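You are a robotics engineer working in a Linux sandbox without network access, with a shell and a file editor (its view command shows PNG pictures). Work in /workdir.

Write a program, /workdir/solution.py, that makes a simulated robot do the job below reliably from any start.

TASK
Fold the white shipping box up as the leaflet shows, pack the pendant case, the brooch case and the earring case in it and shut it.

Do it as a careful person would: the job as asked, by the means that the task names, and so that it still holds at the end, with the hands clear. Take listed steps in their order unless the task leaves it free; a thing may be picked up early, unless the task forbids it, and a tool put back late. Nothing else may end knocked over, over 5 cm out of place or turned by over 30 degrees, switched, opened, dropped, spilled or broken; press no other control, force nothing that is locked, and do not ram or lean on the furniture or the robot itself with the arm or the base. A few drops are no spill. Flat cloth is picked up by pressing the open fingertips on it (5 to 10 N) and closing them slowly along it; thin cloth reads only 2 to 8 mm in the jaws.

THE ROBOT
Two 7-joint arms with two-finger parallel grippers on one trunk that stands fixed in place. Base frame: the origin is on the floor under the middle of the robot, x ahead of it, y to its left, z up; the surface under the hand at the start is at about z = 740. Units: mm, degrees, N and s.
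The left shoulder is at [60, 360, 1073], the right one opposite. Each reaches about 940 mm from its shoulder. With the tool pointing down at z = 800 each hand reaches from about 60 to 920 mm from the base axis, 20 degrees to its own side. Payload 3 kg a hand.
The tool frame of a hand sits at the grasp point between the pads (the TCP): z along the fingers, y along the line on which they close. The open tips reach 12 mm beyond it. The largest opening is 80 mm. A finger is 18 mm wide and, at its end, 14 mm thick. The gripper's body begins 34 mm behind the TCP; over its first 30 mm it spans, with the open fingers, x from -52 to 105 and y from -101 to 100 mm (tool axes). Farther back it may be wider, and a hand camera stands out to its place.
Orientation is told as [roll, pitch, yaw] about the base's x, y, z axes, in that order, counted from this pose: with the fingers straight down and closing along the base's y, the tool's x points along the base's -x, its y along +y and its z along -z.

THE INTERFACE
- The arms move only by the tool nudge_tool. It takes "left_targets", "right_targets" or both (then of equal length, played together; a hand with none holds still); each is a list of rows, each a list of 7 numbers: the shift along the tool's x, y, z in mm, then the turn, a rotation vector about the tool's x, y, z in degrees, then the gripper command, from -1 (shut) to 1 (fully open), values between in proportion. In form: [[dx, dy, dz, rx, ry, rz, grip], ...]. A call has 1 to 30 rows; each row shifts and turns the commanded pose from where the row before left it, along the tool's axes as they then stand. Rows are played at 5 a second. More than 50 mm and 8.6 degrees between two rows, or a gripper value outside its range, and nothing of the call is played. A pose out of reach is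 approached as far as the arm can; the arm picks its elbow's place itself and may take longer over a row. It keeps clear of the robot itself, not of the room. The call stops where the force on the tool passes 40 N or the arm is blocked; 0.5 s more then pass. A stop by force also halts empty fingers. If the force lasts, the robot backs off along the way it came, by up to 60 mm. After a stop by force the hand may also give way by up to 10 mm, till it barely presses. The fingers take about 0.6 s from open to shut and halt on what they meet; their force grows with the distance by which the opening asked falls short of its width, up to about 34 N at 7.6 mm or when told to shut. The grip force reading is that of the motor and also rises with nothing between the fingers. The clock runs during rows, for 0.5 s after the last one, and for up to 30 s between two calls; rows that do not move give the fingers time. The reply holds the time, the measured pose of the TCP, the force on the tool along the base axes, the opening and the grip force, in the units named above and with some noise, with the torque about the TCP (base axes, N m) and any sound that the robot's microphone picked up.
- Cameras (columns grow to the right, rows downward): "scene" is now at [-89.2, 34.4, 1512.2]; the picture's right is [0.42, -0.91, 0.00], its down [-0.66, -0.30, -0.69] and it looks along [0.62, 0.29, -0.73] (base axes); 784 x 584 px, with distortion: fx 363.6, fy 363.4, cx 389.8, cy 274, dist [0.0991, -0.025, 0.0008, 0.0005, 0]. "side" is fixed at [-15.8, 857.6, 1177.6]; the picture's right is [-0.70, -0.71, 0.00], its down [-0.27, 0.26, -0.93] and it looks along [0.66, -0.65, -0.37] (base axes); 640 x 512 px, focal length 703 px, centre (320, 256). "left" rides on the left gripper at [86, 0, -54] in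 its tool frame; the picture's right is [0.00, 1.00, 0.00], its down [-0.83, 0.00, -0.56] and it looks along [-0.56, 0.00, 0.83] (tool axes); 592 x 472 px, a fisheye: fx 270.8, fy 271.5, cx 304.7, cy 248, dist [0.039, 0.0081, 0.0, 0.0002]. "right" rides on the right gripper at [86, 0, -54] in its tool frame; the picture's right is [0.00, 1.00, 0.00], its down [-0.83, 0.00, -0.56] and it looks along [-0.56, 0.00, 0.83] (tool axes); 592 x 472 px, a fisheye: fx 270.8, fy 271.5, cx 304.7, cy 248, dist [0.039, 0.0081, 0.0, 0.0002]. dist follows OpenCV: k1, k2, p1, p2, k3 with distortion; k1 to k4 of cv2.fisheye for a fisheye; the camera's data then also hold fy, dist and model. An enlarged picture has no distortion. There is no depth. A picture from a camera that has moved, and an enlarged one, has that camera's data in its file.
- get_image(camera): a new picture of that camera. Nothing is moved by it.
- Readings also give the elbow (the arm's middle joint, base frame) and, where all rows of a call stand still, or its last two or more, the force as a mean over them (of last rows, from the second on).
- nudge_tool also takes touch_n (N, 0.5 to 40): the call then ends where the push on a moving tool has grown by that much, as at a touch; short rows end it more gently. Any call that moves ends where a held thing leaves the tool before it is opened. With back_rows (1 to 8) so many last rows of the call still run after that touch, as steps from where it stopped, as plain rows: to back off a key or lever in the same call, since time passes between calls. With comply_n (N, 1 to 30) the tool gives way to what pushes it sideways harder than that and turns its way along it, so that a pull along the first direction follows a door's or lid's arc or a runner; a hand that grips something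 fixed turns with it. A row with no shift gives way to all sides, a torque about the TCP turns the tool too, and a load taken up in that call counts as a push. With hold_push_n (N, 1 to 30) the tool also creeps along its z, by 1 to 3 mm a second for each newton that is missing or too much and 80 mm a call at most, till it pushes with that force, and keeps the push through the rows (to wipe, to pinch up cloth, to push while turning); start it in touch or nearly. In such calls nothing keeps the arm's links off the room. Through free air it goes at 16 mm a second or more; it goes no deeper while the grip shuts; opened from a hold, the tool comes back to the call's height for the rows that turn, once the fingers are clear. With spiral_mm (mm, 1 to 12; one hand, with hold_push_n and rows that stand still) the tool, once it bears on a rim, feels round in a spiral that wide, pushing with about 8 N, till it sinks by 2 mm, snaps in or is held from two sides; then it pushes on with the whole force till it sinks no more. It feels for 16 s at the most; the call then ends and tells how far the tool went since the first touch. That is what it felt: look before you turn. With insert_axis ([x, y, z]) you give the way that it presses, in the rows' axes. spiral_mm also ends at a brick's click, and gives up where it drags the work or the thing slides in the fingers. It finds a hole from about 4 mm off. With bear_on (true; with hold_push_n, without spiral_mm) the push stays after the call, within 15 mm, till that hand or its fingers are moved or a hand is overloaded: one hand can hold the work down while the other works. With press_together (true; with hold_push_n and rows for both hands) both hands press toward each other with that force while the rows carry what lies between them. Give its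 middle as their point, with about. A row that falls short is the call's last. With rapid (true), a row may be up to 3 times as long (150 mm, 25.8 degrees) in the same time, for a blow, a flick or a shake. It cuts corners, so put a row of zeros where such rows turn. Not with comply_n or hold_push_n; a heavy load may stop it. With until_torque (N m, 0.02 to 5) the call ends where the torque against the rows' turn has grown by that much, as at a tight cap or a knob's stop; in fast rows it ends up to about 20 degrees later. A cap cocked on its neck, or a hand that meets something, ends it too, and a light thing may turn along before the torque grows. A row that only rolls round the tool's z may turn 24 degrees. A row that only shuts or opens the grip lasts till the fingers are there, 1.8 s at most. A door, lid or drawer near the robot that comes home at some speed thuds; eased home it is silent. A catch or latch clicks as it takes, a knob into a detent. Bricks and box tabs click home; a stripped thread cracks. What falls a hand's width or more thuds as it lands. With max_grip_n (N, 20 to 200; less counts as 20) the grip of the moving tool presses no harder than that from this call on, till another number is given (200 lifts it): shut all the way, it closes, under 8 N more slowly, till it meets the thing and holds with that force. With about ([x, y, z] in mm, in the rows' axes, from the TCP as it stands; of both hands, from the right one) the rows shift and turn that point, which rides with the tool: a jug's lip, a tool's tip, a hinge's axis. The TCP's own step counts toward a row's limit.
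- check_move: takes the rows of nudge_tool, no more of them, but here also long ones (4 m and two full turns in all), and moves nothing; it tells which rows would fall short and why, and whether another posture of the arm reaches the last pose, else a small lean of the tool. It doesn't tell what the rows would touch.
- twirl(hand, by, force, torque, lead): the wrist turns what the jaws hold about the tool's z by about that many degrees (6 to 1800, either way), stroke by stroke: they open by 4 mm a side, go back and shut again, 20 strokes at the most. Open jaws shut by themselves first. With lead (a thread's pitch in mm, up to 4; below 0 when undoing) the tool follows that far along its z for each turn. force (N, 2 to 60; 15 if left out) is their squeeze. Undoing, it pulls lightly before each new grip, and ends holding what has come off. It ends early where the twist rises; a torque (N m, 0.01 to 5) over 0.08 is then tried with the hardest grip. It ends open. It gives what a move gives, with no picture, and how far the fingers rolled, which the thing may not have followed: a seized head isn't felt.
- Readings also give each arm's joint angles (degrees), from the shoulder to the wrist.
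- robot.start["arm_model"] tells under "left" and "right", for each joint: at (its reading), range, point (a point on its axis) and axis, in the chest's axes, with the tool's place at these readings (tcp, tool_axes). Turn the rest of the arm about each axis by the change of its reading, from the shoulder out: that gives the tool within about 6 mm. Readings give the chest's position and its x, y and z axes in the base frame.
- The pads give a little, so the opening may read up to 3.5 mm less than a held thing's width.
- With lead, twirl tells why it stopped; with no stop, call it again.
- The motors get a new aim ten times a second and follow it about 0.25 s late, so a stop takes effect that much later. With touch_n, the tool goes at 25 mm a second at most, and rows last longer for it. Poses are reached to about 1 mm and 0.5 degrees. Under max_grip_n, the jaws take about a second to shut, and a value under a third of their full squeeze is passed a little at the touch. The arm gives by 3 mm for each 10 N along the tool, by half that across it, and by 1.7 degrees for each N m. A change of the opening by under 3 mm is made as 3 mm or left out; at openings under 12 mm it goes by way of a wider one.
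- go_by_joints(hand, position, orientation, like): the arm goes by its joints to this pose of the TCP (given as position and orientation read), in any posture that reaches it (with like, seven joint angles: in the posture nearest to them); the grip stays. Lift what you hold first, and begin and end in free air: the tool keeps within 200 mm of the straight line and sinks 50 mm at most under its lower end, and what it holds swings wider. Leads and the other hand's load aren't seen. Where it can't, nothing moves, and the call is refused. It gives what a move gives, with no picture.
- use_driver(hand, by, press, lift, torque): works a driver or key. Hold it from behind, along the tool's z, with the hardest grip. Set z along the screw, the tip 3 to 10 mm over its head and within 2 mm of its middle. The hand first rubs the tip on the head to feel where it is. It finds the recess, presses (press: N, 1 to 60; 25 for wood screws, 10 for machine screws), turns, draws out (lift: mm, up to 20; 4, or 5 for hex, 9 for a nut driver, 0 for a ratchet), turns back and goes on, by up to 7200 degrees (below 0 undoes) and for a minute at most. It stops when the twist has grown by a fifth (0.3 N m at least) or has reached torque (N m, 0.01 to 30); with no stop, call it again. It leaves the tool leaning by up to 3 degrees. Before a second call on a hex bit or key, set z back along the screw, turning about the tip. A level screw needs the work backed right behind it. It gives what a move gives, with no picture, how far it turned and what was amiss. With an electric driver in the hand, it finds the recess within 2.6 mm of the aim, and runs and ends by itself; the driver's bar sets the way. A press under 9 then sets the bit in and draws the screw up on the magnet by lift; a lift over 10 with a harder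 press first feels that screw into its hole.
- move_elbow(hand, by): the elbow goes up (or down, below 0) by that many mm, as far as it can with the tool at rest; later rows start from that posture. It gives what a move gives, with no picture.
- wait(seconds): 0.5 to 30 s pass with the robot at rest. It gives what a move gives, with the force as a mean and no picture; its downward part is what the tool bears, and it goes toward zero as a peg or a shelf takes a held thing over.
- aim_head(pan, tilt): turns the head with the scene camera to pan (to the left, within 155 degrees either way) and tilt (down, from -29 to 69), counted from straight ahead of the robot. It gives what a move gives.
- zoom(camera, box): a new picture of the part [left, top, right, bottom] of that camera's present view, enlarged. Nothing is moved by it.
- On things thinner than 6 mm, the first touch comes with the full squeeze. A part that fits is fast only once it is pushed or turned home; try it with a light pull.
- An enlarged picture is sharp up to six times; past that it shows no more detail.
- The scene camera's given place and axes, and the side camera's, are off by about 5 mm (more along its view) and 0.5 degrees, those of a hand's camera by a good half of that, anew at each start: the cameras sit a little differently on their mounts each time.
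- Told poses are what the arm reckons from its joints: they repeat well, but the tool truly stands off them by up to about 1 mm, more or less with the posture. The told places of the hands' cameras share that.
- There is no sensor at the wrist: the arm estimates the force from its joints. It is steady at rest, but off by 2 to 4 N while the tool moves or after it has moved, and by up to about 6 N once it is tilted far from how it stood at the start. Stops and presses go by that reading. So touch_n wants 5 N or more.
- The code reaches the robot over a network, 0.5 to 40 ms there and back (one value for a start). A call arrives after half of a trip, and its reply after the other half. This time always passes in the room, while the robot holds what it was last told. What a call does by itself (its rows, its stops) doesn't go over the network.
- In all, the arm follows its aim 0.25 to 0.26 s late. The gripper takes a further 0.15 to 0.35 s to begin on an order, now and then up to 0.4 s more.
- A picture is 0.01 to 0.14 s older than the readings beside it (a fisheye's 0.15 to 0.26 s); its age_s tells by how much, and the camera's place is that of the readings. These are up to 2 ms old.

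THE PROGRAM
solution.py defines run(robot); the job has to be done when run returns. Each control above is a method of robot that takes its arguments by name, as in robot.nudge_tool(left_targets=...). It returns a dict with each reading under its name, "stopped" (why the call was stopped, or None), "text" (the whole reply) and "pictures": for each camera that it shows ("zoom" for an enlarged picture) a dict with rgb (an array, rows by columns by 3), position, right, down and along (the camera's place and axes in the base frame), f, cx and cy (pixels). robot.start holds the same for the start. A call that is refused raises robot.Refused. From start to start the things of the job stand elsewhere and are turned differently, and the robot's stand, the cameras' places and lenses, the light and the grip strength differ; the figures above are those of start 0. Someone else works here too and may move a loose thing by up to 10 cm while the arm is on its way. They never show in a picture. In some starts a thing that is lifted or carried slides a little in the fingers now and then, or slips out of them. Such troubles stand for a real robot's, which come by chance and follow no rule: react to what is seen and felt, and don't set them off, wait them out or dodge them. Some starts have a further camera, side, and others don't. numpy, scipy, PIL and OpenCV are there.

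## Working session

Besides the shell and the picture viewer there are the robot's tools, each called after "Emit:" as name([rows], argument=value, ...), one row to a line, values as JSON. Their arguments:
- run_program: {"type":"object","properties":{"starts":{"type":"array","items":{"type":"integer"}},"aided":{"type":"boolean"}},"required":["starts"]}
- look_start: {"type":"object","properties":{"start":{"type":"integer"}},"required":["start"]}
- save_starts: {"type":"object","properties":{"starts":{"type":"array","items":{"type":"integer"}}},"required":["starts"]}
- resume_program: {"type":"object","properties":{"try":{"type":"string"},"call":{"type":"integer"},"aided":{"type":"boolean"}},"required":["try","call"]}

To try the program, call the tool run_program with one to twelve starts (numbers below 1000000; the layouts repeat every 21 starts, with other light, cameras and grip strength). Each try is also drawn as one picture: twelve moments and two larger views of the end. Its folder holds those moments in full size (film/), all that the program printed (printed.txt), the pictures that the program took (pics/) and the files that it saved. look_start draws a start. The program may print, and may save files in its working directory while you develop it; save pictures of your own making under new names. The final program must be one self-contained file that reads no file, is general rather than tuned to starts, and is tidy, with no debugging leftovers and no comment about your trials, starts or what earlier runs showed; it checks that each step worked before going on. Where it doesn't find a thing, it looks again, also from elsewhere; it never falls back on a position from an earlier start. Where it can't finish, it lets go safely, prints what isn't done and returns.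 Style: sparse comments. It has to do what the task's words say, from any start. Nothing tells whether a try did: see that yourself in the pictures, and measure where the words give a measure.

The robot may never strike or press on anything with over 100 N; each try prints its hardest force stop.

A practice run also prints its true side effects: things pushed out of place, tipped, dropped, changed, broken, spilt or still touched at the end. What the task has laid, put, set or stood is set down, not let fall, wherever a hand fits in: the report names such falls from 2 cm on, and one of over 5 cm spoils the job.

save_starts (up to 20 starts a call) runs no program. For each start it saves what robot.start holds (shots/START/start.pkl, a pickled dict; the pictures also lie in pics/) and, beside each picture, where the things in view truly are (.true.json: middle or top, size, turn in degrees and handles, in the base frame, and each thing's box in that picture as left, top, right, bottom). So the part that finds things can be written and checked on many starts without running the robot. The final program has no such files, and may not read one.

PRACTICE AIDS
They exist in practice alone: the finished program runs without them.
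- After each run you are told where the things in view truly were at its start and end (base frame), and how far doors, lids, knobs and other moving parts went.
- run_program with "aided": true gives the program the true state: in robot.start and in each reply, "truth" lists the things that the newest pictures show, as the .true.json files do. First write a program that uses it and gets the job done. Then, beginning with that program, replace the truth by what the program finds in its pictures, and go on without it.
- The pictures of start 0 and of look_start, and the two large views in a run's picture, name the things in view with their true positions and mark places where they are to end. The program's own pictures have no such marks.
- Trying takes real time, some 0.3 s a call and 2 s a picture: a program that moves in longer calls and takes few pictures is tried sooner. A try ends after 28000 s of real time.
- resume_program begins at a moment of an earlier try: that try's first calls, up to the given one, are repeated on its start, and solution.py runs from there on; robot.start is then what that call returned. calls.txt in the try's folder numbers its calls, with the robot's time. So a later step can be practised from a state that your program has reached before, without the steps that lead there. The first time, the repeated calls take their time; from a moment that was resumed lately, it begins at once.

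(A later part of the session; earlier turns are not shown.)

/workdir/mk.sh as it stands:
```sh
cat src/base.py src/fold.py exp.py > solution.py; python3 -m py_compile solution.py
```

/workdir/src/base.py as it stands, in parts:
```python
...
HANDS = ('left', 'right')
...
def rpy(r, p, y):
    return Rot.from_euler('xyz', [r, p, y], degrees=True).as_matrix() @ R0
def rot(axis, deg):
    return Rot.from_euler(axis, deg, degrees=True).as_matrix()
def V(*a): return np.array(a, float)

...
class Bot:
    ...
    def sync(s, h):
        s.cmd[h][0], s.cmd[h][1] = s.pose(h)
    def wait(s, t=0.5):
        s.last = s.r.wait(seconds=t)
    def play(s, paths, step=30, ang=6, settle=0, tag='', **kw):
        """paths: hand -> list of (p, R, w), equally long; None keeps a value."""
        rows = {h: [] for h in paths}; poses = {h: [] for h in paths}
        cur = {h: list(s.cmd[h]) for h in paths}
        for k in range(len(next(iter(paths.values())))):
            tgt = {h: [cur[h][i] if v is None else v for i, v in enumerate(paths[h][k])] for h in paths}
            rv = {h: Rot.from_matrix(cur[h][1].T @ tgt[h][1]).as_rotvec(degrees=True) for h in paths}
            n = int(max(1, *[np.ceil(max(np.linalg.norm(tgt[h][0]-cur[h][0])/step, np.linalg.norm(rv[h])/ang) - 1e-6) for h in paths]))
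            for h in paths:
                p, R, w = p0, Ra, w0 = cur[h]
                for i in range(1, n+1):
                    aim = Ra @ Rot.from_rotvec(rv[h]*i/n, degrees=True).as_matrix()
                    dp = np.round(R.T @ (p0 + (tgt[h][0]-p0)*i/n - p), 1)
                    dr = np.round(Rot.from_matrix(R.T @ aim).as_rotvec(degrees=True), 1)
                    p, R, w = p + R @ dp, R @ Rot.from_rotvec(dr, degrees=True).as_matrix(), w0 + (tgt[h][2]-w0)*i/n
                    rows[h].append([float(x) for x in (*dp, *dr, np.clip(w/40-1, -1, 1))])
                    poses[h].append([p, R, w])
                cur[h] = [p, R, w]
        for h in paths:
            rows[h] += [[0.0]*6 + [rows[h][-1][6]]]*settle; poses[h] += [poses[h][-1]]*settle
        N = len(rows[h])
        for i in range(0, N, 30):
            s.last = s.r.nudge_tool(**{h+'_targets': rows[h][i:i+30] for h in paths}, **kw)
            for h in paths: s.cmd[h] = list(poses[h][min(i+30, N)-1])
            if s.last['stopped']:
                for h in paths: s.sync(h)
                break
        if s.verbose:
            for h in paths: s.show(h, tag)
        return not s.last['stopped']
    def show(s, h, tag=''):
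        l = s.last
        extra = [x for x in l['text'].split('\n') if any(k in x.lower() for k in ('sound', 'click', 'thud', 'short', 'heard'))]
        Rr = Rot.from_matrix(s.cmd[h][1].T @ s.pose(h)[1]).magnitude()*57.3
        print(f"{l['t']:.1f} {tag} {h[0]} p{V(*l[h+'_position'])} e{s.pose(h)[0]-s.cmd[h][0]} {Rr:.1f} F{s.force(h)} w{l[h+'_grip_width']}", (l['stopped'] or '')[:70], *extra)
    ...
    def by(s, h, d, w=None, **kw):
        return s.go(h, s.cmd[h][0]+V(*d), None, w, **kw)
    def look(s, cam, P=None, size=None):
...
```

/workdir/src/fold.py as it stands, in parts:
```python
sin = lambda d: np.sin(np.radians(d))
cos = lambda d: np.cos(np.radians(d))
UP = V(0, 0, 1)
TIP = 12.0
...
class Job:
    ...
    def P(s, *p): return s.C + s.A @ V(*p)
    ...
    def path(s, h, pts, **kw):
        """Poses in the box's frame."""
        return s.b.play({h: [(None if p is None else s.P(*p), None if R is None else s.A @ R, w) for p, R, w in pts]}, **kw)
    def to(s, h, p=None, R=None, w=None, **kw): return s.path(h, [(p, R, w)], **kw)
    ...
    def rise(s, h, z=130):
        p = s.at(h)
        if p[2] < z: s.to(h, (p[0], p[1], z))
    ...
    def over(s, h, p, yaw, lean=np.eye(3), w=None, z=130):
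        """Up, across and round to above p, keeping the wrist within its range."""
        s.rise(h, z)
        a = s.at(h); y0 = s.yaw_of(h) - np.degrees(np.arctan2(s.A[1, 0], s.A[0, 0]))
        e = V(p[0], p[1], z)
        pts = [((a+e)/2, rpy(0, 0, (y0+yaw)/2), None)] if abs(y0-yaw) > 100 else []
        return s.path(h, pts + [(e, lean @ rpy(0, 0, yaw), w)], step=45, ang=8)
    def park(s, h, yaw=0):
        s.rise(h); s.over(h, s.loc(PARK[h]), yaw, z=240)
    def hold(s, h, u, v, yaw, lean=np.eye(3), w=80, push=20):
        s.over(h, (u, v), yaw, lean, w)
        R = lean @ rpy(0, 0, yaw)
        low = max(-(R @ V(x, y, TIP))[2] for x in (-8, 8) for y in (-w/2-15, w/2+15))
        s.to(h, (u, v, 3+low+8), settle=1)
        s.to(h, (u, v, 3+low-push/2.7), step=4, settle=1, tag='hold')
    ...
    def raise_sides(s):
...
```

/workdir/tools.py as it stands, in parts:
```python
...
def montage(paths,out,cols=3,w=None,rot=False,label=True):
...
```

Emit:
resume_program(try="runs/006_start0", call=18, aided=true)

```text
start 0: the program ran to its end; ended at 94 s after 50 calls; force stops 0; side effects: none; picture: runs/017_start0/film.png
truly, at the start (base frame, mm): white shipping box middle [670.0, 120.0, 741.0], turned -180.0 degrees; pendant case middle [551.0, 537.0, 756.0], turned 163.0 degrees; white shipping box inside top [670.0, 118.0, 743.0], turned -180.0 degrees; brooch case middle [533.0, 454.0, 756.0], turned 168.0 degrees; earring case middle [516.0, 373.0, 756.0], turned 173.0 degrees; white shipping box right back ear middle [550.0, 25.0, 741.0], turned to 0.0 degrees (shut 90.0, open 0.0); white shipping box right lid wing middle [560.0, -69.0, 741.0], turned to 0.0 degrees (shut 90.0, open 0.0); order board middle [533.0, 454.0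, 743.0], turned 168.0 degrees; white shipping box right side middle [549.0, 120.0, 741.0], turned to 0.0 degrees (shut 90.0, open 0.0); white shipping box back wall middle [670.0, 24.0, 741.0], turned to -0.0 degrees (shut 90.0, open 0.0); white shipping box lid middle [670.0, -66.0, 741.0], turned to 0.0 degrees (shut 90.0, open 0.0); white shipping box lid flap middle [670.0, -152.0, 741.0], turned to 0.0 degrees (shut 90.0, open 0.0); white shipping box right front ear middle [549.0, 217.0, 741.0], turned to -0.0 degrees (shut 90.0, open 0.0); white shipping box left lid wing middle [780.0, -69.0, 741.0], turned to 0.0 degrees (shut 90.0, open 0.0); white shipping box left back ear middle [790.0, 25.0, 741.0], turned to 0.0 degrees (shut 90.0, open 0.0); white shipping box front wall middle [670.0, 216.0, 741.0], turned to -0.0 degrees (shut 90.0, open 0.0)
truly, at the end (base frame, mm): white shipping box middle [504.0, -7.0, 742.0], turned -175.0 degrees; pendant case middle [551.0, 537.0, 756.0], turned 163.0 degrees; white shipping box inside top [504.0, -9.0, 743.0], turned -175.0 degrees; brooch case middle [533.0, 454.0, 756.0], turned 168.0 degrees; earring case middle [516.0, 373.0, 756.0], turned 173.0 degrees; white shipping box front wall middle [496.0, 88.0, 742.0], turned to 0.0 degrees (shut 90.0, open 0.0); white shipping box wall top middle [494.0, 115.0, 742.0], turned to -0.0 degrees (shut 90.0, open 0.0); white shipping box right side middle [384.0, -17.0, 744.0], turned to 4.8 degrees (shut 90.0, open 0.0); white shipping box left side middle [623.0, 2.0, 748.0], turned to 15.0 degrees (shut 90.0, open 0.0); white shipping box back wall middle [511.0, -103.0, 742.0], turned to 0.0 degrees (shut 90.0, open 0.0); white shipping box inner wall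 middle [492.0, 142.0, 742.0], turned to -0.0 degrees (shut 90.0, open 0.0); white shipping box right front ear middle [376.0, 80.0, 744.0], turned to 0.0 degrees (shut 90.0, open 0.0); white shipping box left back ear middle [631.0, -93.0, 748.0], turned to 0.0 degrees (shut 90.0, open 0.0); white shipping box left front ear middle [615.0, 99.0, 748.0], turned to 0.0 degrees (shut 90.0, open 0.0); white shipping box right back ear middle [391.0, -112.0, 744.0], turned to 0.0 degrees (shut 90.0, open 0.0); white shipping box left lid wing middle [629.0, -187.0, 742.0], turned to 0.0 degrees (shut 90.0, open 0.0)
truly, parts that move: white shipping box right back ear turns from 90 (shut) to 0 (open) degrees: 0 at the start, 0 to 0 on the way, 0 at the end; white shipping box right lid wing turns from 90 (shut) to 0 (open) degrees: 0 at the start, 0 to 0 on the way, 0 at the end; white shipping box right side turns from 90 (shut) to 0 (open) degrees: 0 at the start, 0 to 4.8 on the way, 4.8 at the end; white shipping box back wall turns from 90 (shut) to 0 (open) degrees: -0 at the start, -0 to -0 on the way, 0 at the end; white shipping box lid turns from 90 (shut) to 0 (open) degrees: 0 at the start, 0 to 0 on the way, -0 at the end; white shipping box lid flap turns from 90 (shut) to 0 (open) degrees: 0 at the start, 0 to 0 on the way, 0 at the end; white shipping box right front ear turns from 90 (shut) to 0 (open) degrees: -0 at the start, -0 to -0 on the way, 0 at the end; white shipping box left lid wing turns from 90 (shut) to 0 (open) degrees: 0 at the start, 0 to 0 on the way, 0 at the end
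': 0.0, 'bawa': 0.0, 'inwa': -0.0, 'rifrea': 0.0, 'lefrea': 0.0, 'lebaea': 0.0, 'riliwi': 0.0}
60.0  r p[346.6 -46.  796.5] e[ 0.2 -0.3 -0.5] 0.5 F[0.2 0.5 0.3] w0.0 
61.2  r p[346.7 -45.9 870.4] e[ 0.3 -0.2 -0.2] 0.3 F[-1.3  0.7 -0.2] w0.0 
62.1  l p[511.2  19.  800.1] e[-0.6  0.1 -0.5] 0.3 F[ 3.   1.1 -1.4] w80.0 
   PEEK free ([505.0, -7.0, 742.0], -175.0, 0) {'frwa': 0.0, 'wato': 0.0, 'lesi': 0.0, 'risi': 4.8, 'bawa': 0.0, 'inwa': -0.0, 'lefrea': 0.0, 'ribaea': 0.0, 'rifrea': 0.0, 'lebaea': 0.0, 'riliwi': 0.0}
62.8  r p[347.  -45.8 870. ] e[ 0.6 -0.1 -0.6] 0.4 F[-1.2  0.7  0.7] w0.0 
65.1  r p[ 517.8 -156.2  870.6] e[-0.2  0.2 -0. ] 0.3 F[-0.1  1.1  0.4] w0.0 
   PEEK before ([505.0, -7.0, 742.0], -175.0, 0) {'frwa': 0.0, 'wato': 0.0, 'lesi': 0.0, 'li': -0.0, 'bawa': 0.0, 'inwa': -0.0, 'risi': 4.8, 'lefrea': 0.0, 'rifrea': 0.0, 'riliwi': 0.0, 'leliwi': 0.0}
66.3  l p[510.6  19.1 870.5] e[-1.2  0.2 -0.1] 0.3 F[ 0.1  1.  -2.4] w80.0 
67.0  l p[490.5  17.  870.1] e[-0.4  0.1 -0.5] 0.2 F[ 2.9 -0.3  2. ] w80.0 
68.5  l p[490.2  16.3 765.8] e[-0.6 -0.5 -0.1] 0.3 F[1.7 0.  1.8] w80.0 
70.0 hold l p[490.2  16.7 757.9] e[-0.6 -0.2  7.4] 0.3 F[-1.4  3.4 23.8] w80.0 
72.3  r p[675.2 -18.7 869.8] e[ 0.7 -1.4 -0.8] 0.3 F[-1.4  1.2  0.7] w0.0 
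74.6  r p[675.4 -18.  759.8] e[ 0.9 -0.7 -0.8] 0.3 F[0.1 1.2 1.4] w0.0 
75.7 down r p[674.4 -18.6 752.8] e[-0.1 -1.4 -0. ] 0.2 F[-0.1  0.7  2.4] w0.0 
77.3 pre r p[664.4 -18.9 752.8] e[ 0.9 -0.7 -0. ] 0.1 F[2.  1.7 2.4] w0.0 
78.4 pre r p[663.5 -20.1 753.6] e[ 3.7 -1.6  0.8] 0.4 F[ 8.5  2.8 -0.4] w0.0 
79.5 pre r p[663.1 -20.6 754. ] e[ 4.3 -2.   1.2] 0.4 F[ 9.4  3.4 -1. ] w0.0 
80.7 pre r p[663.1 -20.5 753.7] e[ 5.3 -1.8  0.9] 0.4 F[ 9.7  2.5 -0.2] w0.0 
81.8 pre r p[662.9 -20.7 753.7] e[ 6.1 -1.9  0.9] 0.6 F[11.6  2.9 -0.4] w0.0 
87.1 lift r p[623.  -22.8 791.5] e[ 1.1 -0.9 -0.4] 0.2 F[0.3 0.6 0.1] w0.0 
   PEEK up ([504.0, -8.0, 741.0], -176.0, 0) {'lesi': 15.0, 'frwa': 0.0, 'lebaea': 0.0, 'wato': -0.0, 'risi': 4.8, 'bawa': 0.0, 'inwa': -0.0, 'lefrea': 0.0, 'rifrea': 0.0, 'ribaea': 0.0, 'leliwi': 0.0}
91.8  r p[666.  -20.5 797. ] e[ 1.  -1.6  0.1] 0.3 F[-1.4  1.  -0.7] w0.0 
93.0  r p[666.2 -20.  870.7] e[ 1.2 -1.1  0.1] 0.3 F[-1.3  1.2 -0.4] w0.0 
94.0  l p[490.3  17.6 799.7] e[-0.6  0.7 -0.9] 0.3 F[ 2.3  0.8 -2.1] w80.0 
   PEEK free ([504.0, -7.0, 742.0], -175.0, 0) {'frwa': 0.0, 'wato': -0.0, 'risi': 4.8, 'lesi': 15.0, 'bawa': 0.0, 'inwa': -0.0, 'rifrea': 0.0, 'lebaea': 0.0, 'lefrea': 0.0, 'ribaea': 0.0, 'leliwi': 0.0}
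```

```bash
cd /workdir; head -32 runs/017_start0/printed.txt | cut -c1-150; python3 -c "
from tools import *
import glob
p=sorted(glob.glob('runs/017_start0/pics/*zoom.png'))
print(p)
montage(p[-6:],'v/a.png',cols=3,w=520)
"
```

```text
   PEEK start ([545.0, 51.0, 742.0], 180.0, 0) {'riliwi': 0.0, 'lifl': 0.0, 'ribaea': 0.0, 'li': -0.0, 'bawa': 0.0, 'risi': 0.0, 'leliwi': 0.0, 'lebae
21.4  r p[ 399.8 -200.5  980.2] e[-0.1 -0.1 -0.4] 0.1 F[-0.2  1.   0.4] w80.0 
24.3  r p[ 429.9 -330.   979.7] e[-0.1  0.  -0.9] 0.3 F[-1.3  1.3  0.4] w80.0 
27.6  l p[544.3  80.6 870.2] e[-0.7 -0.4 -0.4] 0.3 F[1.7 1.5 0.6] w80.0 
29.1  l p[544.8  81.4 766.2] e[-0.2  0.4  0.4] 0.1 F[ 0.2 -0.2  0.1] w80.0 
30.7 hold l p[544.3  81.3 757.8] e[-0.7  0.3  5.5] 0.1 F[-3.   1.3 18.5] w80.0 
33.2  l p[487.4  14.8 758.2] e[2.5 3.8 5.9] 0.3 F[ 5.4  9.2 15.8] w79.8 
34.1  l p[484.6  11.  799.6] e[-0.3 -0.1 -1. ] 0.2 F[2.  0.2 0.9] w80.0 
   PEEK before ([502.0, -7.0, 742.0], -175.0, 0) {'frwa': 0.0, 'wato': 0.0, 'risi': 0.0, 'bawa': -0.0, 'rifrea': 0.0, 'inwa': 0.0, 'lesi': 0.0, 'ribae
35.3  l p[483.6  10.7 870.1] e[-1.3 -0.4 -0.5] 0.3 F[ 1.8  1.1 -0.5] w80.0 
36.0  l p[511.4  18.7 870.6] e[-0.4 -0.2  0.1] 0.3 F[-0.8  1.1  1.2] w80.0 
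37.5  l p[511.2  18.6 765.4] e[-0.5 -0.4 -0.5] 0.2 F[1.7 3.2 1.2] w80.0 
39.0 hold l p[511.2  18.8 758. ] e[-0.5 -0.1  7.5] 0.3 F[-3.7  1.7 22.6] w80.0 
41.9  r p[338.2 -46.2 870.5] e[ 1.4  0.3 -0.1] 0.4 F[-1.2  0.5 -0.5] w0.0 
44.0  r p[337.5 -46.8 760.5] e[ 0.6 -0.2 -0.1] 0.4 F[-0.6  0.8  1.3] w0.0 
45.1 down r p[337.  -46.8 753. ] e[ 0.1 -0.2  0.2] 0.4 F[0.7 0.9 1.3] w0.0 
46.7 pre r p[347.5 -45.4 753. ] e[-0.3  0.2  0.2] 0.3 F[-2.7  2.4 -0.6] w0.0 
47.8 pre r p[349.5 -46.  752.9] e[-1.6 -0.7  0.1] 0.3 F[-7.7  0.9  0.6] w0.0 
48.9 pre r p[350.  -46.  752.9] e[-2.3 -0.8  0.1] 0.4 F[-8.7 -0.7  1.2] w0.0 
50.0 pre r p[351.3 -46.  752.9] e[-2.  -0.9  0.1] 0.4 F[-10.4  -0.5   1.7] w0.0 
55.4 lift r p[389.7 -42.3 791.8] e[ 0.2 -0.4 -0.2] 0.4 F[-1.8  0.4  0.1] w0.0 
   PEEK up ([505.0, -7.0, 741.0], -175.0, 0) {'risi': 4.8, 'frwa': 0.0, 'ribaea': 0.0, 'wato': 0.0, 'lesi': 0.0, 'bawa': 0.0, 'inwa': -0.0, 'rifrea': 
60.0  r p[346.6 -46.  796.5] e[ 0.2 -0.3 -0.5] 0.5 F[0.2 0.5 0.3] w0.0 
61.2  r p[346.7 -45.9 870.4] e[ 0.3 -0.2 -0.2] 0.3 F[-1.3  0.7 -0.2] w0.0 
62.1  l p[511.2  19.  800.1] e[-0.6  0.1 -0.5] 0.3 F[ 3.   1.1 -1.4] w80.0 
   PEEK free ([505.0, -7.0, 742.0], -175.0, 0) {'frwa': 0.0, 'wato': 0.0, 'lesi': 0.0, 'risi': 4.8, 'bawa': 0.0, 'inwa': -0.0, 'lefrea': 0.0, 'ribaea'
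62.8  r p[347.  -45.8 870. ] e[ 0.6 -0.1 -0.6] 0.4 F[-1.2  0.7  0.7] w0.0 
65.1  r p[ 517.8 -156.2  870.6] e[-0.2  0.2 -0. ] 0.3 F[-0.1  1.1  0.4] w0.0 
   PEEK before ([505.0, -7.0, 742.0], -175.0, 0) {'frwa': 0.0, 'wato': 0.0, 'lesi': 0.0, 'li': -0.0, 'bawa': 0.0, 'inwa': -0.0, 'risi': 4.8, 'lefrea':
66.3  l p[510.6  19.1 870.5] e[-1.2  0.2 -0.1] 0.3 F[ 0.1  1.  -2.4] w80.0 
67.0  l p[490.5  17.  870.1] e[-0.4  0.1 -0.5] 0.2 F[ 2.9 -0.3  2. ] w80.0 
68.5  l p[490.2  16.3 765.8] e[-0.6 -0.5 -0.1] 0.3 F[1.7 0.  1.8] w80.0 
['runs/017_start0/pics/023_zoom.png', 'runs/017_start0/pics/025_zoom.png', 'runs/017_start0/pics/035_zoom.png', 'runs/017_start0/pics/051_zoom.png', 'runs/017_start0/pics/057_zoom.png', 'runs/017_start0/pics/060_zoom.png', 'runs/017_start0/pics/078_zoom.png', 'runs/017_start0/pics/084_zoom.png']
```

View /workdir/v/a.png

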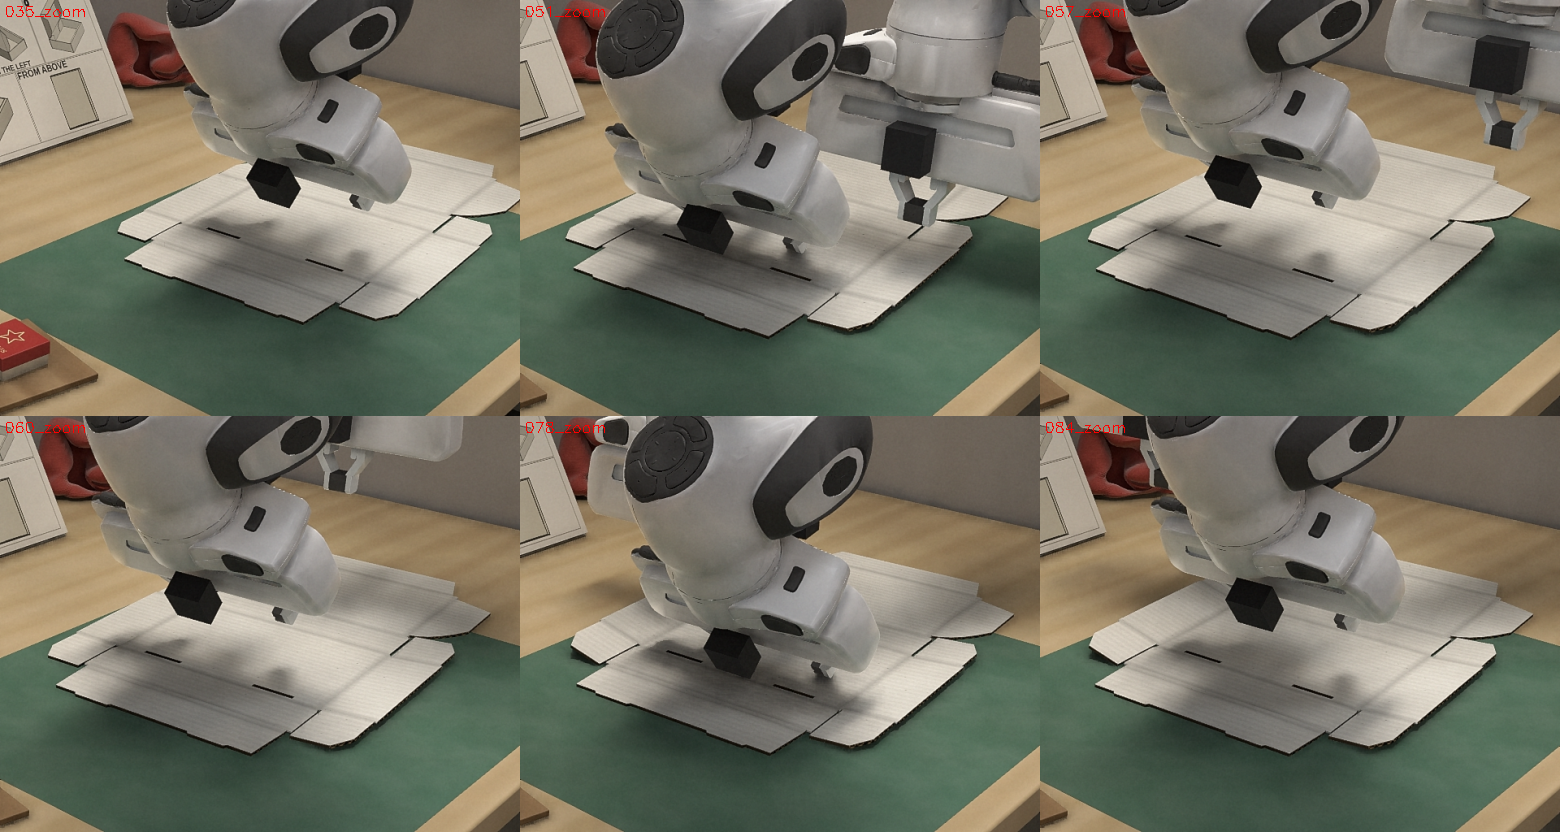

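```bash
cd /workdir; cat > /tmp/ed.py <<'EOF'
import re,sys
def rep(path, name, new):
    """replace method/function `name` in path by text new (append if missing)"""
    s=open(path).read()
    ind=re.match(r' *',new.lstrip('\n')).group(0)
    m=re.search(r'^'+ind+r'def '+name+r'\(.*?(?=^ {0,%d}(?:def |class |[A-Za-z#])|\Z)'%len(ind),s,re.S|re.M)
    new=new.lstrip('\n')
    s = s[:m.start()]+new+s[m.end():] if m else s+new
    open(path,'w').write(s)
def put(path, text):
    ind=re.match(r' *',text.lstrip('\n')).group(0)
    for part in re.split(r'(?m)^(?='+ind+r'def )',text.lstrip('\n')):
        if part.strip(): rep(path, re.match(r' *def (\w+)',part).group(1), part)
if __name__=='__main__': put(sys.argv[1], sys.stdin.read())
EOF
cp /tmp/ed.py ed.py
python3 ed.py src/fold.py <<'EOF'
    def lift(s, h, hinge, out, L, yaw, top=88):
        """Raises a flat flap by the friction of a finger's back on its edge."""
        hinge, out = V(*hinge), V(*out)
        def tcp(r, z): return (hinge + out*(r+15) + UP*(z+TIP), None, None)
        s.over(h, tcp(L+8, 0)[0], yaw, w=0)
        s.path(h, [tcp(L+8, 8)]); s.path(h, [tcp(L+5, 0)], step=4, settle=1, tag='down')
        s.path(h, [tcp(L, 0), tcp(L-6, 0), tcp(L-6, 0)] + [tcp(L*cos(t)-6, L*sin(t)-0.5) for t in (8, 16, 24, 32, 32, 32)], step=8, tag='one')
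        s.locate('one')
        s.path(h, [tcp(L*cos(20)-2, L*sin(20)-1), tcp(L+4, L*sin(15)), tcp(L+4, 0), tcp(L+4, 0)], step=8)
        s.locate('rest')
        s.path(h, [tcp(L-5, 0), tcp(L-5, 0)] + [tcp(L*cos(t) + 1.5*sin(t) - 5*np.clip((80-t)/60, 0, 1), L*sin(min(t, 58))-5) for t in np.arange(16, top+1, 8)], step=8, settle=2, tag='lift')
    def locate(s, tag='', cams=('side',), at=(0, -30, 20), size=520):
        v = s.b.verbose
        th = {}
        for cam in cams:
            s.b.look(cam, s.P(*at), size)
            th.update({t['name'].replace('white shipping box', '').strip(): t for t in s.b.truth})
        if '' in th:
            box = th['']; c = V(*box['centre'][:2]); yaw = box['yaw'] + 180
            yaw = (yaw + 180) % 360 - 180
            s.C = V(*c, 740.6); s.A = rot('z', yaw)
        s.th = th
        ang = {''.join(w[0] for w in k.split()): t['now'] for k, t in th.items() if 'now' in t}
        print('   #', tag, '' in th and (box['centre'], yaw, box['tilt']), ' '.join(f'{k}={a:.0f}' for k, a in sorted(ang.items()) if abs(a) > 0.5))
        return ang
EOF
python3 - <<'EOF'
s=open('src/base.py').read()
s=s.replace("        if s.verbose:\n","        if s.verbose and (tag or s.last['stopped'] or 'reach' in s.last['text']):\n")
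s=s.replace("if any(k in x.lower() for k in ('sound', 'click', 'thud', 'short', 'heard'))]","if any(k in x.lower() for k in ('sound', 'click', 'thud', 'short', 'heard', 'reach'))]")
open('src/base.py','w').write(s)
EOF
cat > exp.py <<'EOF'
def run(robot):
    j = Job(robot); b = j.b
    j.raise_sides()
EOF
sh mk.sh; sed -n 19,32p runs/017_start0/calls.txt
```

```text
19 20.2 s get_image
20 20.3 s zoom
21 21.4 s nudge_tool
22 24.3 s nudge_tool
23 27.6 s nudge_tool
24 29.1 s nudge_tool
25 30.7 s nudge_tool
26 33.2 s nudge_tool
27 34.1 s nudge_tool
28 34.1 s zoom
29 35.3 s nudge_tool
30 36.0 s nudge_tool
31 37.5 s nudge_tool
32 39.0 s nudge_tool
```

Emit:
resume_program(try="runs/017_start0", call=28, aided=true)

```text
start 0: the program ran to its end; ended at 85 s after 41 calls; force stops 1, the hardest at 40 N; side effects: none; picture: runs/018_start0/film.png
truly, at the start (base frame, mm): white shipping box middle [670.0, 120.0, 741.0], turned -180.0 degrees; pendant case middle [551.0, 537.0, 756.0], turned 163.0 degrees; white shipping box inside top [670.0, 118.0, 743.0], turned -180.0 degrees; brooch case middle [533.0, 454.0, 756.0], turned 168.0 degrees; earring case middle [516.0, 373.0, 756.0], turned 173.0 degrees; white shipping box right back ear middle [550.0, 25.0, 741.0], turned to 0.0 degrees (shut 90.0, open 0.0); white shipping box right lid wing middle [560.0, -69.0, 741.0], turned to 0.0 degrees (shut 90.0, open 0.0); order board middle [533.0, 454.0, 743.0], turned 168.0 degrees; white shipping box right side middle [549.0, 120.0, 741.0], turned to 0.0 degrees (shut 90.0, open 0.0); white shipping box back wall middle [670.0, 24.0, 741.0], turned to -0.0 degrees (shut 90.0, open 0.0); white shipping box lid middle [670.0, -66.0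, 741.0], turned to 0.0 degrees (shut 90.0, open 0.0); white shipping box lid flap middle [670.0, -152.0, 741.0], turned to 0.0 degrees (shut 90.0, open 0.0); white shipping box right front ear middle [549.0, 217.0, 741.0], turned to -0.0 degrees (shut 90.0, open 0.0); white shipping box left lid wing middle [780.0, -69.0, 741.0], turned to 0.0 degrees (shut 90.0, open 0.0); white shipping box left back ear middle [790.0, 25.0, 741.0], turned to 0.0 degrees (shut 90.0, open 0.0); white shipping box front wall middle [670.0, 216.0, 741.0], turned to -0.0 degrees (shut 90.0, open 0.0)
truly, at the end (base frame, mm): white shipping box middle [487.0, -8.0, 742.0], turned -176.0 degrees; pendant case middle [551.0, 537.0, 756.0], turned 163.0 degrees; white shipping box inside top [487.0, -9.0, 743.0], turned -176.0 degrees; brooch case middle [533.0, 454.0, 756.0], turned 168.0 degrees; earring case middle [516.0, 373.0, 756.0], turned 173.0 degrees; white shipping box front wall middle [480.0, 88.0, 742.0], turned to 0.0 degrees (shut 90.0, open 0.0); white shipping box wall top middle [478.0, 115.0, 742.0], turned to -0.0 degrees (shut 90.0, open 0.0); white shipping box left side middle [606.0, 1.0, 748.0], turned to 16.3 degrees (shut 90.0, open 0.0); white shipping box back wall middle [494.0, -103.0, 742.0], turned to 0.0 degrees (shut 90.0, open 0.0); white shipping box inner wall middle [476.0, 142.0, 742.0], turned to -0.0 degrees (shut 90.0, open 0.0); white shipping box left front ear middle [599.0, 98.0, 748.0], turned to 0.0 degrees (shut 90.0, open 0.0); white shipping box right side middle [367.0, -16.0, 742.0], turned to 0.5 degrees (shut 90.0, open 0.0); white shipping box left back ear middle [613.0, -94.0, 748.0], turned to 0.0 degrees (shut 90.0, open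 0.0); white shipping box right front ear middle [360.0, 81.0, 742.0], turned to 0.1 degrees (shut 90.0, open 0.0); white shipping box right back ear middle [374.0, -111.0, 742.0], turned to 0.0 degrees (shut 90.0, open 0.0); white shipping box left lid wing middle [611.0, -188.0, 742.0], turned to 0.0 degrees (shut 90.0, open 0.0)
truly, parts that move: white shipping box right back ear turns from 90 (shut) to 0 (open) degrees: 0 at the start, 0 to 0 on the way, 0 at the end; white shipping box right lid wing turns from 90 (shut) to 0 (open) degrees: 0 at the start, 0 to 0 on the way, 0 at the end; white shipping box right side turns from 90 (shut) to 0 (open) degrees: 0 at the start, 0 to 0.5 on the way, 0.5 at the end; white shipping box back wall turns from 90 (shut) to 0 (open) degrees: -0 at the start, -0 to -0 on the way, 0 at the end; white shipping box lid turns from 90 (shut) to 0 (open) degrees: 0 at the start, 0 to 0 on the way, -0 at the end; white shipping box lid flap turns from 90 (shut) to 0 (open) degrees: 0 at the start, 0 to 0 on the way, 0 at the end; white shipping box right front ear turns from 90 (shut) to 0 (open) degrees: -0 at the start, -0 to 0.1 on the way, 0.1 at the end; white shipping box left lid wing turns from 90 (shut) to 0 (open) degrees: 0 at the start, 0 to 0 on the way, 0 at the end
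   # before ([502.0, -7.0, 742.0], 5.0, 0) 
39.1 hold l p[511.8  18.8 758. ] e[ 0.  -0.2  7.5] 0.3 F[-3.8  1.1 19.8] w80.0 
44.6 down r p[339.4 -48.2 752.5] e[-0.4 -2.  -0.1] 0.3 F[-0.4  0.4  2.3] w0.0 
47.7 one r p[357.2 -45.6 776.3] e[-0.9 -0.9 -1.2] 0.4 F[ 0.3 -0.8 -1.5] w0.0 
   # one ([505.0, -7.0, 741.0], 5.0, 0) 
   # rest ([505.0, -7.0, 741.0], 5.0, 0) 
50.7 lift r p[347.4 -47.2 752.5] e[0. 0. 0.] 0.0 F[-2.4  0.7  3.3] w0.0 stopped in row 3 (right hand): the force on the tool passed its limit 
   # up ([508.0, -7.0, 741.0], 5.0, 0) 
   # free ([508.0, -7.0, 742.0], 5.0, 0) 
   # before ([508.0, -7.0, 742.0], 5.0, 0) 
64.3 hold l p[495.6  16.8 758.1] e[ 1.7 -0.   7.6] 0.3 F[-0.1 -0.3  5.3] w80.0 
70.1 down r p[674.4 -16.8 752.6] e[-0.2  0.8  0. ] 0.2 F[-1.9 -0.7  4.2] w0.0 
72.5 one r p[655.9 -18.7 777. ] e[-0.4  0.5 -0.6] 0.3 F[ 0.   1.2 -1. ] w0.0 
   # one ([502.0, -7.0, 741.0], 5.0, 0) ls=1
   # rest ([502.0, -7.0, 741.0], 5.0, 0) ls=1
78.2 lift r p[619.  -20.9 788.4] e[0.1 0.9 0. ] 0.2 F[-0.1  1.1  0. ] w0.0 
   # up ([487.0, -8.0, 741.0], 4.0, 0) ls=16
   # free ([487.0, -8.0, 742.0], 4.0, 0) ls=16
```

```bash
cd /workdir; python3 - <<'EOF'
s=open('src/base.py').read()
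s=s.replace("                for h in paths: s.sync(h)\n","                for h in HANDS: s.sync(h)\n")
s=s.replace("""            if s.last['stopped']:
""","""            if kw.get('hold_push_n'):
                for h in paths: s.sync(h)
            if s.last['stopped']:
""")
open('src/base.py','w').write(s)
EOF
cat > exp.py <<'EOF'
def run(robot):
    j = Job(robot); b = j.b; s = j
    s.locate('before')
    k=-1; h='right'; L=48
    s.hold('left', -k*12, 25, 90, rot('x', -42), push=28)
    hinge, out = V(k*97, -25, 0), V(k, 0, 0)
    def tcp(r, z): return (hinge + out*(r+15) + UP*(z+TIP), None, None)
    s.over(h, tcp(L+8, 0)[0], 90, w=0)
    s.path(h, [tcp(L+8, 8)]); s.path(h, [tcp(L+3, 0)], step=4, settle=1, tag='down')
    ax = [float(x) for x in np.round(b.cmd[h][1].T @ s.A @ -out, 2)]
    try:
        s.path(h, [tcp(L+3, 0)], settle=8, tag='push', hold_push_n=10, insert_axis=ax)
        print(b.last['text'])
        b.show('left'); s.locate('pushed')
        for i in range(4):
            b.by(h, (0,0,6), step=2, settle=1, tag='up', hold_push_n=10, insert_axis=ax)
            s.locate('up')
    except robot.Refused as e: print(e)
    b.by(h, s.A@out*20, tag='off'); s.locate('off')
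    b.show('left')
EOF
sh mk.sh
```

```text
(no output)
```

Emit:
resume_program(try="runs/017_start0", call=28, aided=true)

```text
start 0: the program ran to its end; ended at 54 s after 21 calls; force stops 0; side effects: order box is still touched; picture: runs/019_start0/film.png
truly, at the start (base frame, mm): white shipping box middle [670.0, 120.0, 741.0], turned -180.0 degrees; pendant case middle [551.0, 537.0, 756.0], turned 163.0 degrees; white shipping box inside top [670.0, 118.0, 743.0], turned -180.0 degrees; brooch case middle [533.0, 454.0, 756.0], turned 168.0 degrees; earring case middle [516.0, 373.0, 756.0], turned 173.0 degrees; white shipping box right back ear middle [550.0, 25.0, 741.0], turned to 0.0 degrees (shut 90.0, open 0.0); white shipping box right lid wing middle [560.0, -69.0, 741.0], turned to 0.0 degrees (shut 90.0, open 0.0); order board middle [533.0, 454.0, 743.0], turned 168.0 degrees; white shipping box right side middle [549.0, 120.0, 741.0], turned to 0.0 degrees (shut 90.0, open 0.0); white shipping box back wall middle [670.0, 24.0, 741.0], turned to -0.0 degrees (shut 90.0, open 0.0); white shipping box lid middle [670.0, -66.0, 741.0], turned to 0.0 degrees (shut 90.0, open 0.0); white shipping box lid flap middle [670.0, -152.0, 741.0], turned to 0.0 degrees (shut 90.0, open 0.0); white shipping box right front ear middle [549.0, 217.0, 741.0], turned to -0.0 degrees (shut 90.0, open 0.0); white shipping box left lid wing middle [780.0, -69.0, 741.0], turned to 0.0 degrees (shut 90.0, open 0.0); white shipping box left back ear middle [790.0, 25.0, 741.0], turned to 0.0 degrees (shut 90.0, open 0.0); white shipping box front wall middle [670.0, 216.0, 741.0], turned to -0.0 degrees (shut 90.0, open 0.0)
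truly, at the end (base frame, mm): white shipping box middle [504.0, -7.0, 741.0], turned -175.0 degrees; pendant case middle [551.0, 537.0, 756.0], turned 163.0 degrees; white shipping box inside top [505.0, -9.0, 743.0], turned -175.0 degrees; brooch case middle [533.0, 454.0, 756.0], turned 168.0 degrees; earring case middle [516.0, 373.0, 756.0], turned 173.0 degrees; white shipping box right side middle [384.0, -17.0, 744.0], turned to 7.1 degrees (shut 90.0, open 0.0); white shipping box front wall middle [496.0, 88.0, 742.0], turned to 0.0 degrees (shut 90.0, open 0.0); white shipping box right back ear middle [393.0, -112.0, 744.0], turned to 0.0 degrees (shut 90.0, open 0.0); white shipping box wall top middle [494.0, 115.0, 742.0], turned to 0.0 degrees (shut 90.0, open 0.0); white shipping box left side middle [625.0, 3.0, 742.0], turned to 0.0 degrees (shut 90.0, open 0.0); white shipping box back wall middle [513.0, -103.0, 741.0], turned to 0.0 degrees (shut 90.0, open 0.0); white shipping box inner wall middle [492.0, 142.0, 742.0], turned to -0.0 degrees (shut 90.0, open 0.0); white shipping box left front ear middle [616.0, 100.0, 742.0], turned to 0.0 degrees (shut 90.0, open 0.0); white shipping box right front ear middle [376.0, 80.0, 744.0], turned to 0.0 degrees (shut 90.0, open 0.0); white shipping box left back ear middle [633.0, -92.0, 742.0], turned to 0.0 degrees (shut 90.0, open 0.0); white shipping box right lid wing middle [411.0, -205.0, 742.0], turned to 0.0 degrees (shut 90.0, open 0.0)
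truly, parts that move: white shipping box right back ear turns from 90 (shut) to 0 (open) degrees: 0 at the start, 0 to 0 on the way, 0 at the end; white shipping box right lid wing turns from 90 (shut) to 0 (open) degrees: 0 at the start, 0 to 0 on the way, 0 at the end; white shipping box right side turns from 90 (shut) to 0 (open) degrees: 0 at the start, 0 to 26.3 on the way, 7.1 at the end; white shipping box back wall turns from 90 (shut) to 0 (open) degrees: -0 at the start, -0 to -0 on the way, 0 at the end; white shipping box lid turns from 90 (shut) to 0 (open) degrees: 0 at the start, 0 to 0 on the way, -0 at the end; white shipping box lid flap turns from 90 (shut) to 0 (open) degrees: 0 at the start, 0 to 0 on the way, 0 at the end; white shipping box right front ear turns from 90 (shut) to 0 (open) degrees: -0 at the start, -0 to -0 on the way, 0 at the end; white shipping box left lid wing turns from 90 (shut) to 0 (open) degrees: 0 at the start, 0 to 0 on the way, 0 at the end
   # before ([502.0, -7.0, 742.0], 5.0, 0) 
39.3 hold l p[511.8  19.  757.8] e[ 0.   0.  10.3] 0.4 F[-5.1  2.9 27.9] w80.0 
45.6 down r p[340.8 -47.3 752.7] e[-1.  -1.2  0.1] 0.1 F[-1.3  1.   1.6] w0.0 
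47.9 push r p[348.  -46.4 752.7] e[0. 0. 0.] 0.0 F[-9.5 -0.2  3.7] w0.0 
t: 47.9
left_position: [512.0, 18.9, 757.8]
left_orientation: [-0.1, 42.4, 94.9]
left_contact_force: [-4.2, 2.5, 27.5]
left_mean force: [-4.46, 2.51, 27.63]
left_wrist_torque: [-0.1, 0.19, 0.13]
left_grip_width: 80.0
left_grip_force: 0.1
left_joint angles: [4.6, 40.5, 30.2, 121.3, 91.7, 16.8, 31.2]
left_elbow: [314.9, 297.9, 1267.0]
right_position: [348.0, -46.4, 752.7]
right_orientation: [0.3, 0.0, 95.1]
right_contact_force: [-9.5, -0.2, 3.7]
right_mean force: [-6.03, 0.13, 3.3]
right_wrist_torque: [-0.19, -0.24, -0.06]
right_grip_width: 0.0
right_grip_force: 26.5
right_joint angles: [48.6, 23.9, -0.7, 148.0, 3.0, 8.3, -50.1]
right_elbow: [195.0, -208.0, 1328.1]
right joints allow a turn about the tool's z of: [210.0, -210.0]
chest position: [-0.7, 0.1, 1073.0]
chest axes: [[1.0, 0.0, 0.0007], [0.0, 1.0, 0.0], [-0.0007, 0.0, 1.0]]
head pan, tilt: [0.1, 50.0]
47.9  l p[512.   18.9 757.8] e[ 0.2 -0.1 10.3] 0.4 F[-4.2  2.5 27.5] w80.0 
   # pushed ([503.0, -7.0, 741.0], 5.0, 0) 
49.3 up r p[349.  -46.6 756.9] e[0. 0. 0.] 0.0 F[-7.3  1.1 -2.6] w0.0 
   # up ([503.0, -7.0, 741.0], 5.0, 0) rs=5
50.6 up r p[351.  -46.8 762.5] e[0. 0. 0.] 0.0 F[-7.9 -0.3 -3.8] w0.0 
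   # up ([504.0, -7.0, 741.0], 5.0, 0) rs=12
52.0 up r p[352.9 -46.8 768.6] e[0. 0. 0.] 0.0 F[-8.7  0.2 -2.8] w0.0 
   # up ([504.0, -7.0, 741.0], 5.0, 0) rs=19
53.3 up r p[354.9 -46.4 774.4] e[0. 0. 0.] 0.0 F[-7.2 -0.1 -2.3] w0.0 
   # up ([504.0, -7.0, 741.0], 5.0, 0) rs=26
54.1 off r p[337.7 -47.1 776. ] e[2.7 1.  1.6] 0.1 F[ 0.7  0.3 -0.1] w0.0 
   # off ([504.0, -7.0, 741.0], 5.0, 0) rs=7
54.1  l p[513.5  19.  757.8] e[ 1.7  0.  10.3] 0.5 F[-0.8  0.8 27. ] w79.9
```

```bash
cd /workdir; python3 ed.py src/fold.py <<'EOF'
    def lift(s, h, hinge, out, L, yaw, top=88):
        """Raises a flat flap by the friction of a finger's back on its edge."""
        hinge, out = V(*hinge), V(*out)
        def tcp(r, z): return (hinge + out*(r+15) + UP*(z+TIP), None, None)
        s.over(h, tcp(L+8, 0)[0], yaw, w=0)
        s.path(h, [tcp(L+6, 8)]); s.path(h, [tcp(L+3, -0.2)], step=4, settle=1, tag='down')
        ax = [float(x) for x in np.round(s.b.cmd[h][1].T @ s.A @ -out, 2)]
        s.path(h, [tcp(L+3, -0.2)]*7 + [tcp(L+3, 0.8*L)], step=2, tag='rise', hold_push_n=10, insert_axis=ax)
        s.locate('risen')
        s.path(h, [tcp(L*cos(top)+1.5, 0.8*L)], step=5, settle=10, tag='lift')
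    def raise_sides(s):
        for k in (-1, 1):
            s.locate('before')
            s.hold('left', -k*12, 25, 90, rot('x', -42), push=26)
            s.lift('right', (k*97, -25, 0), (k, 0, 0), 48, 90)
            s.locate('up')
            s.to('right', (k*(97+48+15), -25, 30), step=15)
            s.rise('right'); s.rise('left', 60)
            s.locate('free')
            if k < 0: s.over('right', (0, -150), 90)
    def overfold_side(s, h, k, yaw, now=48, top=128, r=46):
        def pose(t, w, r=r):
            d = V(k*cos(t), 0, sin(t))
            return (V(k*97, 0, 1.5) + d*r, rot('y', k*(90-t)) @ rpy(0, 0, yaw), w)
        a = 66
        p, R, _ = pose(a, 44, r+8)
        p = p + V(k*8, 0, -8)
        s.over(h, p, yaw, rot('y', k*(90-a)), 44)
        s.to(h, p + V(k*10, 0, 35))
        s.path(h, [(p, R, 44), pose(a, 30), pose(a, 10), pose(a, 0)], step=10, settle=2, tag='grip', max_grip_n=20)
        s.locate('gripped')
        s.path(h, [pose(t, 0) for t in np.linspace(a, top, 12)], tag='over')
        s.locate('over')
        s.b.wait(8)
        s.path(h, [pose(t, 0) for t in np.linspace(top, 80, 9)] + [pose(80, 30)], settle=3, tag='back')
        s.path(h, [pose(80, 30, r+30)])
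        s.locate('free')
EOF
cat > exp.py <<'EOF'
def run(robot):
    j = Job(robot); b = j.b
    j.raise_sides()
    j.park('left')
    j.overfold_side('right', 1, 90)
    j.overfold_side('right', -1, 90)
EOF
sh mk.sh
```

```text
(no output)
```

Emit:
resume_program(try="runs/017_start0", call=28, aided=true)

```text
start 0: the program ran to its end; ended at 135 s after 61 calls; force stops 1, the hardest at 40 N; side effects: none; picture: runs/020_start0/film.png
truly, at the start (base frame, mm): white shipping box middle [670.0, 120.0, 741.0], turned -180.0 degrees; pendant case middle [551.0, 537.0, 756.0], turned 163.0 degrees; white shipping box inside top [670.0, 118.0, 743.0], turned -180.0 degrees; brooch case middle [533.0, 454.0, 756.0], turned 168.0 degrees; earring case middle [516.0, 373.0, 756.0], turned 173.0 degrees; white shipping box right back ear middle [550.0, 25.0, 741.0], turned to 0.0 degrees (shut 90.0, open 0.0); white shipping box right lid wing middle [560.0, -69.0, 741.0], turned to 0.0 degrees (shut 90.0, open 0.0); order board middle [533.0, 454.0, 743.0], turned 168.0 degrees; white shipping box right side middle [549.0, 120.0, 741.0], turned to 0.0 degrees (shut 90.0, open 0.0); white shipping box back wall middle [670.0, 24.0, 741.0], turned to -0.0 degrees (shut 90.0, open 0.0); white shipping box lid middle [670.0, -66.0, 741.0], turned to 0.0 degrees (shut 90.0, open 0.0); white shipping box lid flap middle [670.0, -152.0, 741.0], turned to 0.0 degrees (shut 90.0, open 0.0); white shipping box right front ear middle [549.0, 217.0, 741.0], turned to -0.0 degrees (shut 90.0, open 0.0); white shipping box left lid wing middle [780.0, -69.0, 741.0], turned to 0.0 degrees (shut 90.0, open 0.0); white shipping box left back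 ear middle [790.0, 25.0, 741.0], turned to 0.0 degrees (shut 90.0, open 0.0); white shipping box front wall middle [670.0, 216.0, 741.0], turned to -0.0 degrees (shut 90.0, open 0.0)
truly, at the end (base frame, mm): white shipping box middle [503.0, -7.0, 742.0], turned -176.0 degrees; pendant case middle [551.0, 537.0, 756.0], turned 163.0 degrees; white shipping box inside top [503.0, -9.0, 743.0], turned -176.0 degrees; brooch case middle [533.0, 454.0, 756.0], turned 168.0 degrees; earring case middle [516.0, 373.0, 756.0], turned 173.0 degrees; white shipping box right side middle [383.0, -16.0, 742.0], turned to 0.0 degrees (shut 90.0, open 0.0); white shipping box right back ear middle [390.0, -111.0, 742.0], turned to 0.0 degrees (shut 90.0, open 0.0); white shipping box right front ear middle [376.0, 81.0, 742.0], turned to 0.0 degrees (shut 90.0, open 0.0); white shipping box front wall middle [496.0, 88.0, 742.0], turned to 0.0 degrees (shut 90.0, open 0.0); white shipping box back wall middle [510.0, -103.0, 742.0], turned to -0.0 degrees (shut 90.0, open 0.0); white shipping box wall top middle [494.0, 116.0, 742.0], turned to -0.0 degrees (shut 90.0, open 0.0); white shipping box inner wall middle [492.0, 143.0, 742.0], turned to -0.0 degrees (shut 90.0, open 0.0); white shipping box right lid wing middle [408.0, -204.0, 742.0], turned to 0.0 degrees (shut 90.0, open 0.0); white shipping box lid middle [517.0, -193.0, 742.0], turned to -0.0 degrees (shut 90.0, open 0.0); order board middle [533.0, 454.0, 743.0], turned 168.0 degrees; white shipping box left side middle [623.0, 2.0, 745.0], turned to 9.0 degrees (shut 90.0, open 0.0)
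truly, parts that move: white shipping box right back ear turns from 90 (shut) to 0 (open) degrees: 0 at the start, 0 to 0 on the way, 0 at the end; white shipping box right lid wing turns from 90 (shut) to 0 (open) degrees: 0 at the start, 0 to 0 on the way, 0 at the end; white shipping box right side turns from 90 (shut) to 0 (open) degrees: 0 at the start, 0 to 0 on the way, 0 at the end; white shipping box back wall turns from 90 (shut) to 0 (open) degrees: -0 at the start, -0 to -0 on the way, -0 at the end; white shipping box lid turns from 90 (shut) to 0 (open) degrees: 0 at the start, 0 to 0 on the way, -0 at the end; white shipping box lid flap turns from 90 (shut) to 0 (open) degrees: 0 at the start, 0 to 0 on the way, 0 at the end; white shipping box right front ear turns from 90 (shut) to 0 (open) degrees: -0 at the start, -0 to -0 on the way, 0 at the end; white shipping box left lid wing turns from 90 (shut) to 0 (open) degrees: 0 at the start, 0 to 0 on the way, 0 at the end
   # before ([502.0, -7.0, 742.0], 5.0, 0) 
39.3 hold l p[512.3  19.  757.9] e[0.5 0.1 9.7] 0.5 F[-1.5  2.3 25.3] w80.0 
45.7 down r p[340.9 -47.9 752.8] e[-0.9 -1.8  0.4] 0.2 F[-0.2 -2.   3.7] w0.0 
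46.7 rise r p[342.9 -47.3 752.8] e[0. 0. 0.] 0.0 F[-1.3  0.6  0.8] w0.0 stopped in row 2 (right hand): the force on the tool passed its limit 
   # risen ([503.0, -7.0, 741.0], 5.0, 0) 
51.8 lift r p[390.3 -41.9 790.8] e[-0.1  0.  -0.2] 0.0 F[-1.9  0.8 -1.9] w0.0 
   # up ([503.0, -7.0, 741.0], 5.0, 0) 
   # free ([503.0, -7.0, 742.0], 5.0, 0) 
   # before ([503.0, -7.0, 742.0], 5.0, 0) 
63.1 hold l p[488.7  17.  757.8] e[-0.1  0.1  9.5] 0.3 F[-2.2  2.8 28.5] w80.0 
69.1 down r p[667.7 -17.2 753. ] e[0.2 0.5 0.6] 0.3 F[-0.1  0.6  2.1] w0.0 
75.0 rise r p[641.7 -19.  791.1] e[0. 0. 0.] 0.0 F[ 1.1  0.2 -1.5] w0.0 
   # risen ([503.0, -7.0, 741.0], 4.0, 0) ls=9
78.6 lift r p[619.8 -24.2 791. ] e[ 0.2 -0.3 -0. ] 0.0 F[1.4 1.2 0.2] w0.0 
   # up ([503.0, -7.0, 741.0], 4.0, 0) ls=9
   # free ([503.0, -7.0, 742.0], 4.0, 0) ls=9
84.2  l p[489.   16.9 918. ] e[  0.2  -0.1 -62.6] 0.1 F[ 2.4  0.5 -0.1] w80.0  left hand out of reach, approached as far as the arm can: row 2 (row 2: the arm would meet the other arm; short by 7.0 mm and 0.0 degrees)
93.9 grip r p[618.8   0.5 783.8] e[ 0.3 -0.5 -0.3] 0.3 F[ 1.1 -1.5 -0.7] w0.0 
   # gripped ([503.0, -7.0, 742.0], 4.0, 0) ls=9
97.0 over r p[571.7  -2.8 777.7] e[ 0.1 -0.6 -0.6] 0.1 F[0.2 0.9 1.7] w0.0 
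   # over ([503.0, -7.0, 742.0], 4.0, 0) ls=9
110.7 back r p[607.9  -0.4 786.6] e[ 0.1 -0.7 -0.8] 0.3 F[-0.9  1.5  0. ] w30.0 
   # free ([503.0, -7.0, 742.0], 4.0, 0) ls=9
119.3 grip r p[388.  -14.9 783.2] e[ 0.4  0.2 -0.9] 0.2 F[-1.4  1.2  0.2] w0.0 
   # gripped ([503.0, -7.0, 742.0], 4.0, 0) ls=9
122.2 over r p[434.4 -12.  777.7] e[-0.1 -0.2 -0.7] 0.0 F[-1.7 -1.8  0.1] w0.0 
   # over ([503.0, -7.0, 742.0], 4.0, 0) ls=9
134.3 back r p[398.1 -14.8 786.9] e[-0.2 -0.5 -0.5] 0.3 F[-0.1  1.   0.4] w30.0 
   # free ([503.0, -7.0, 742.0], 4.0, 0) ls=9
```

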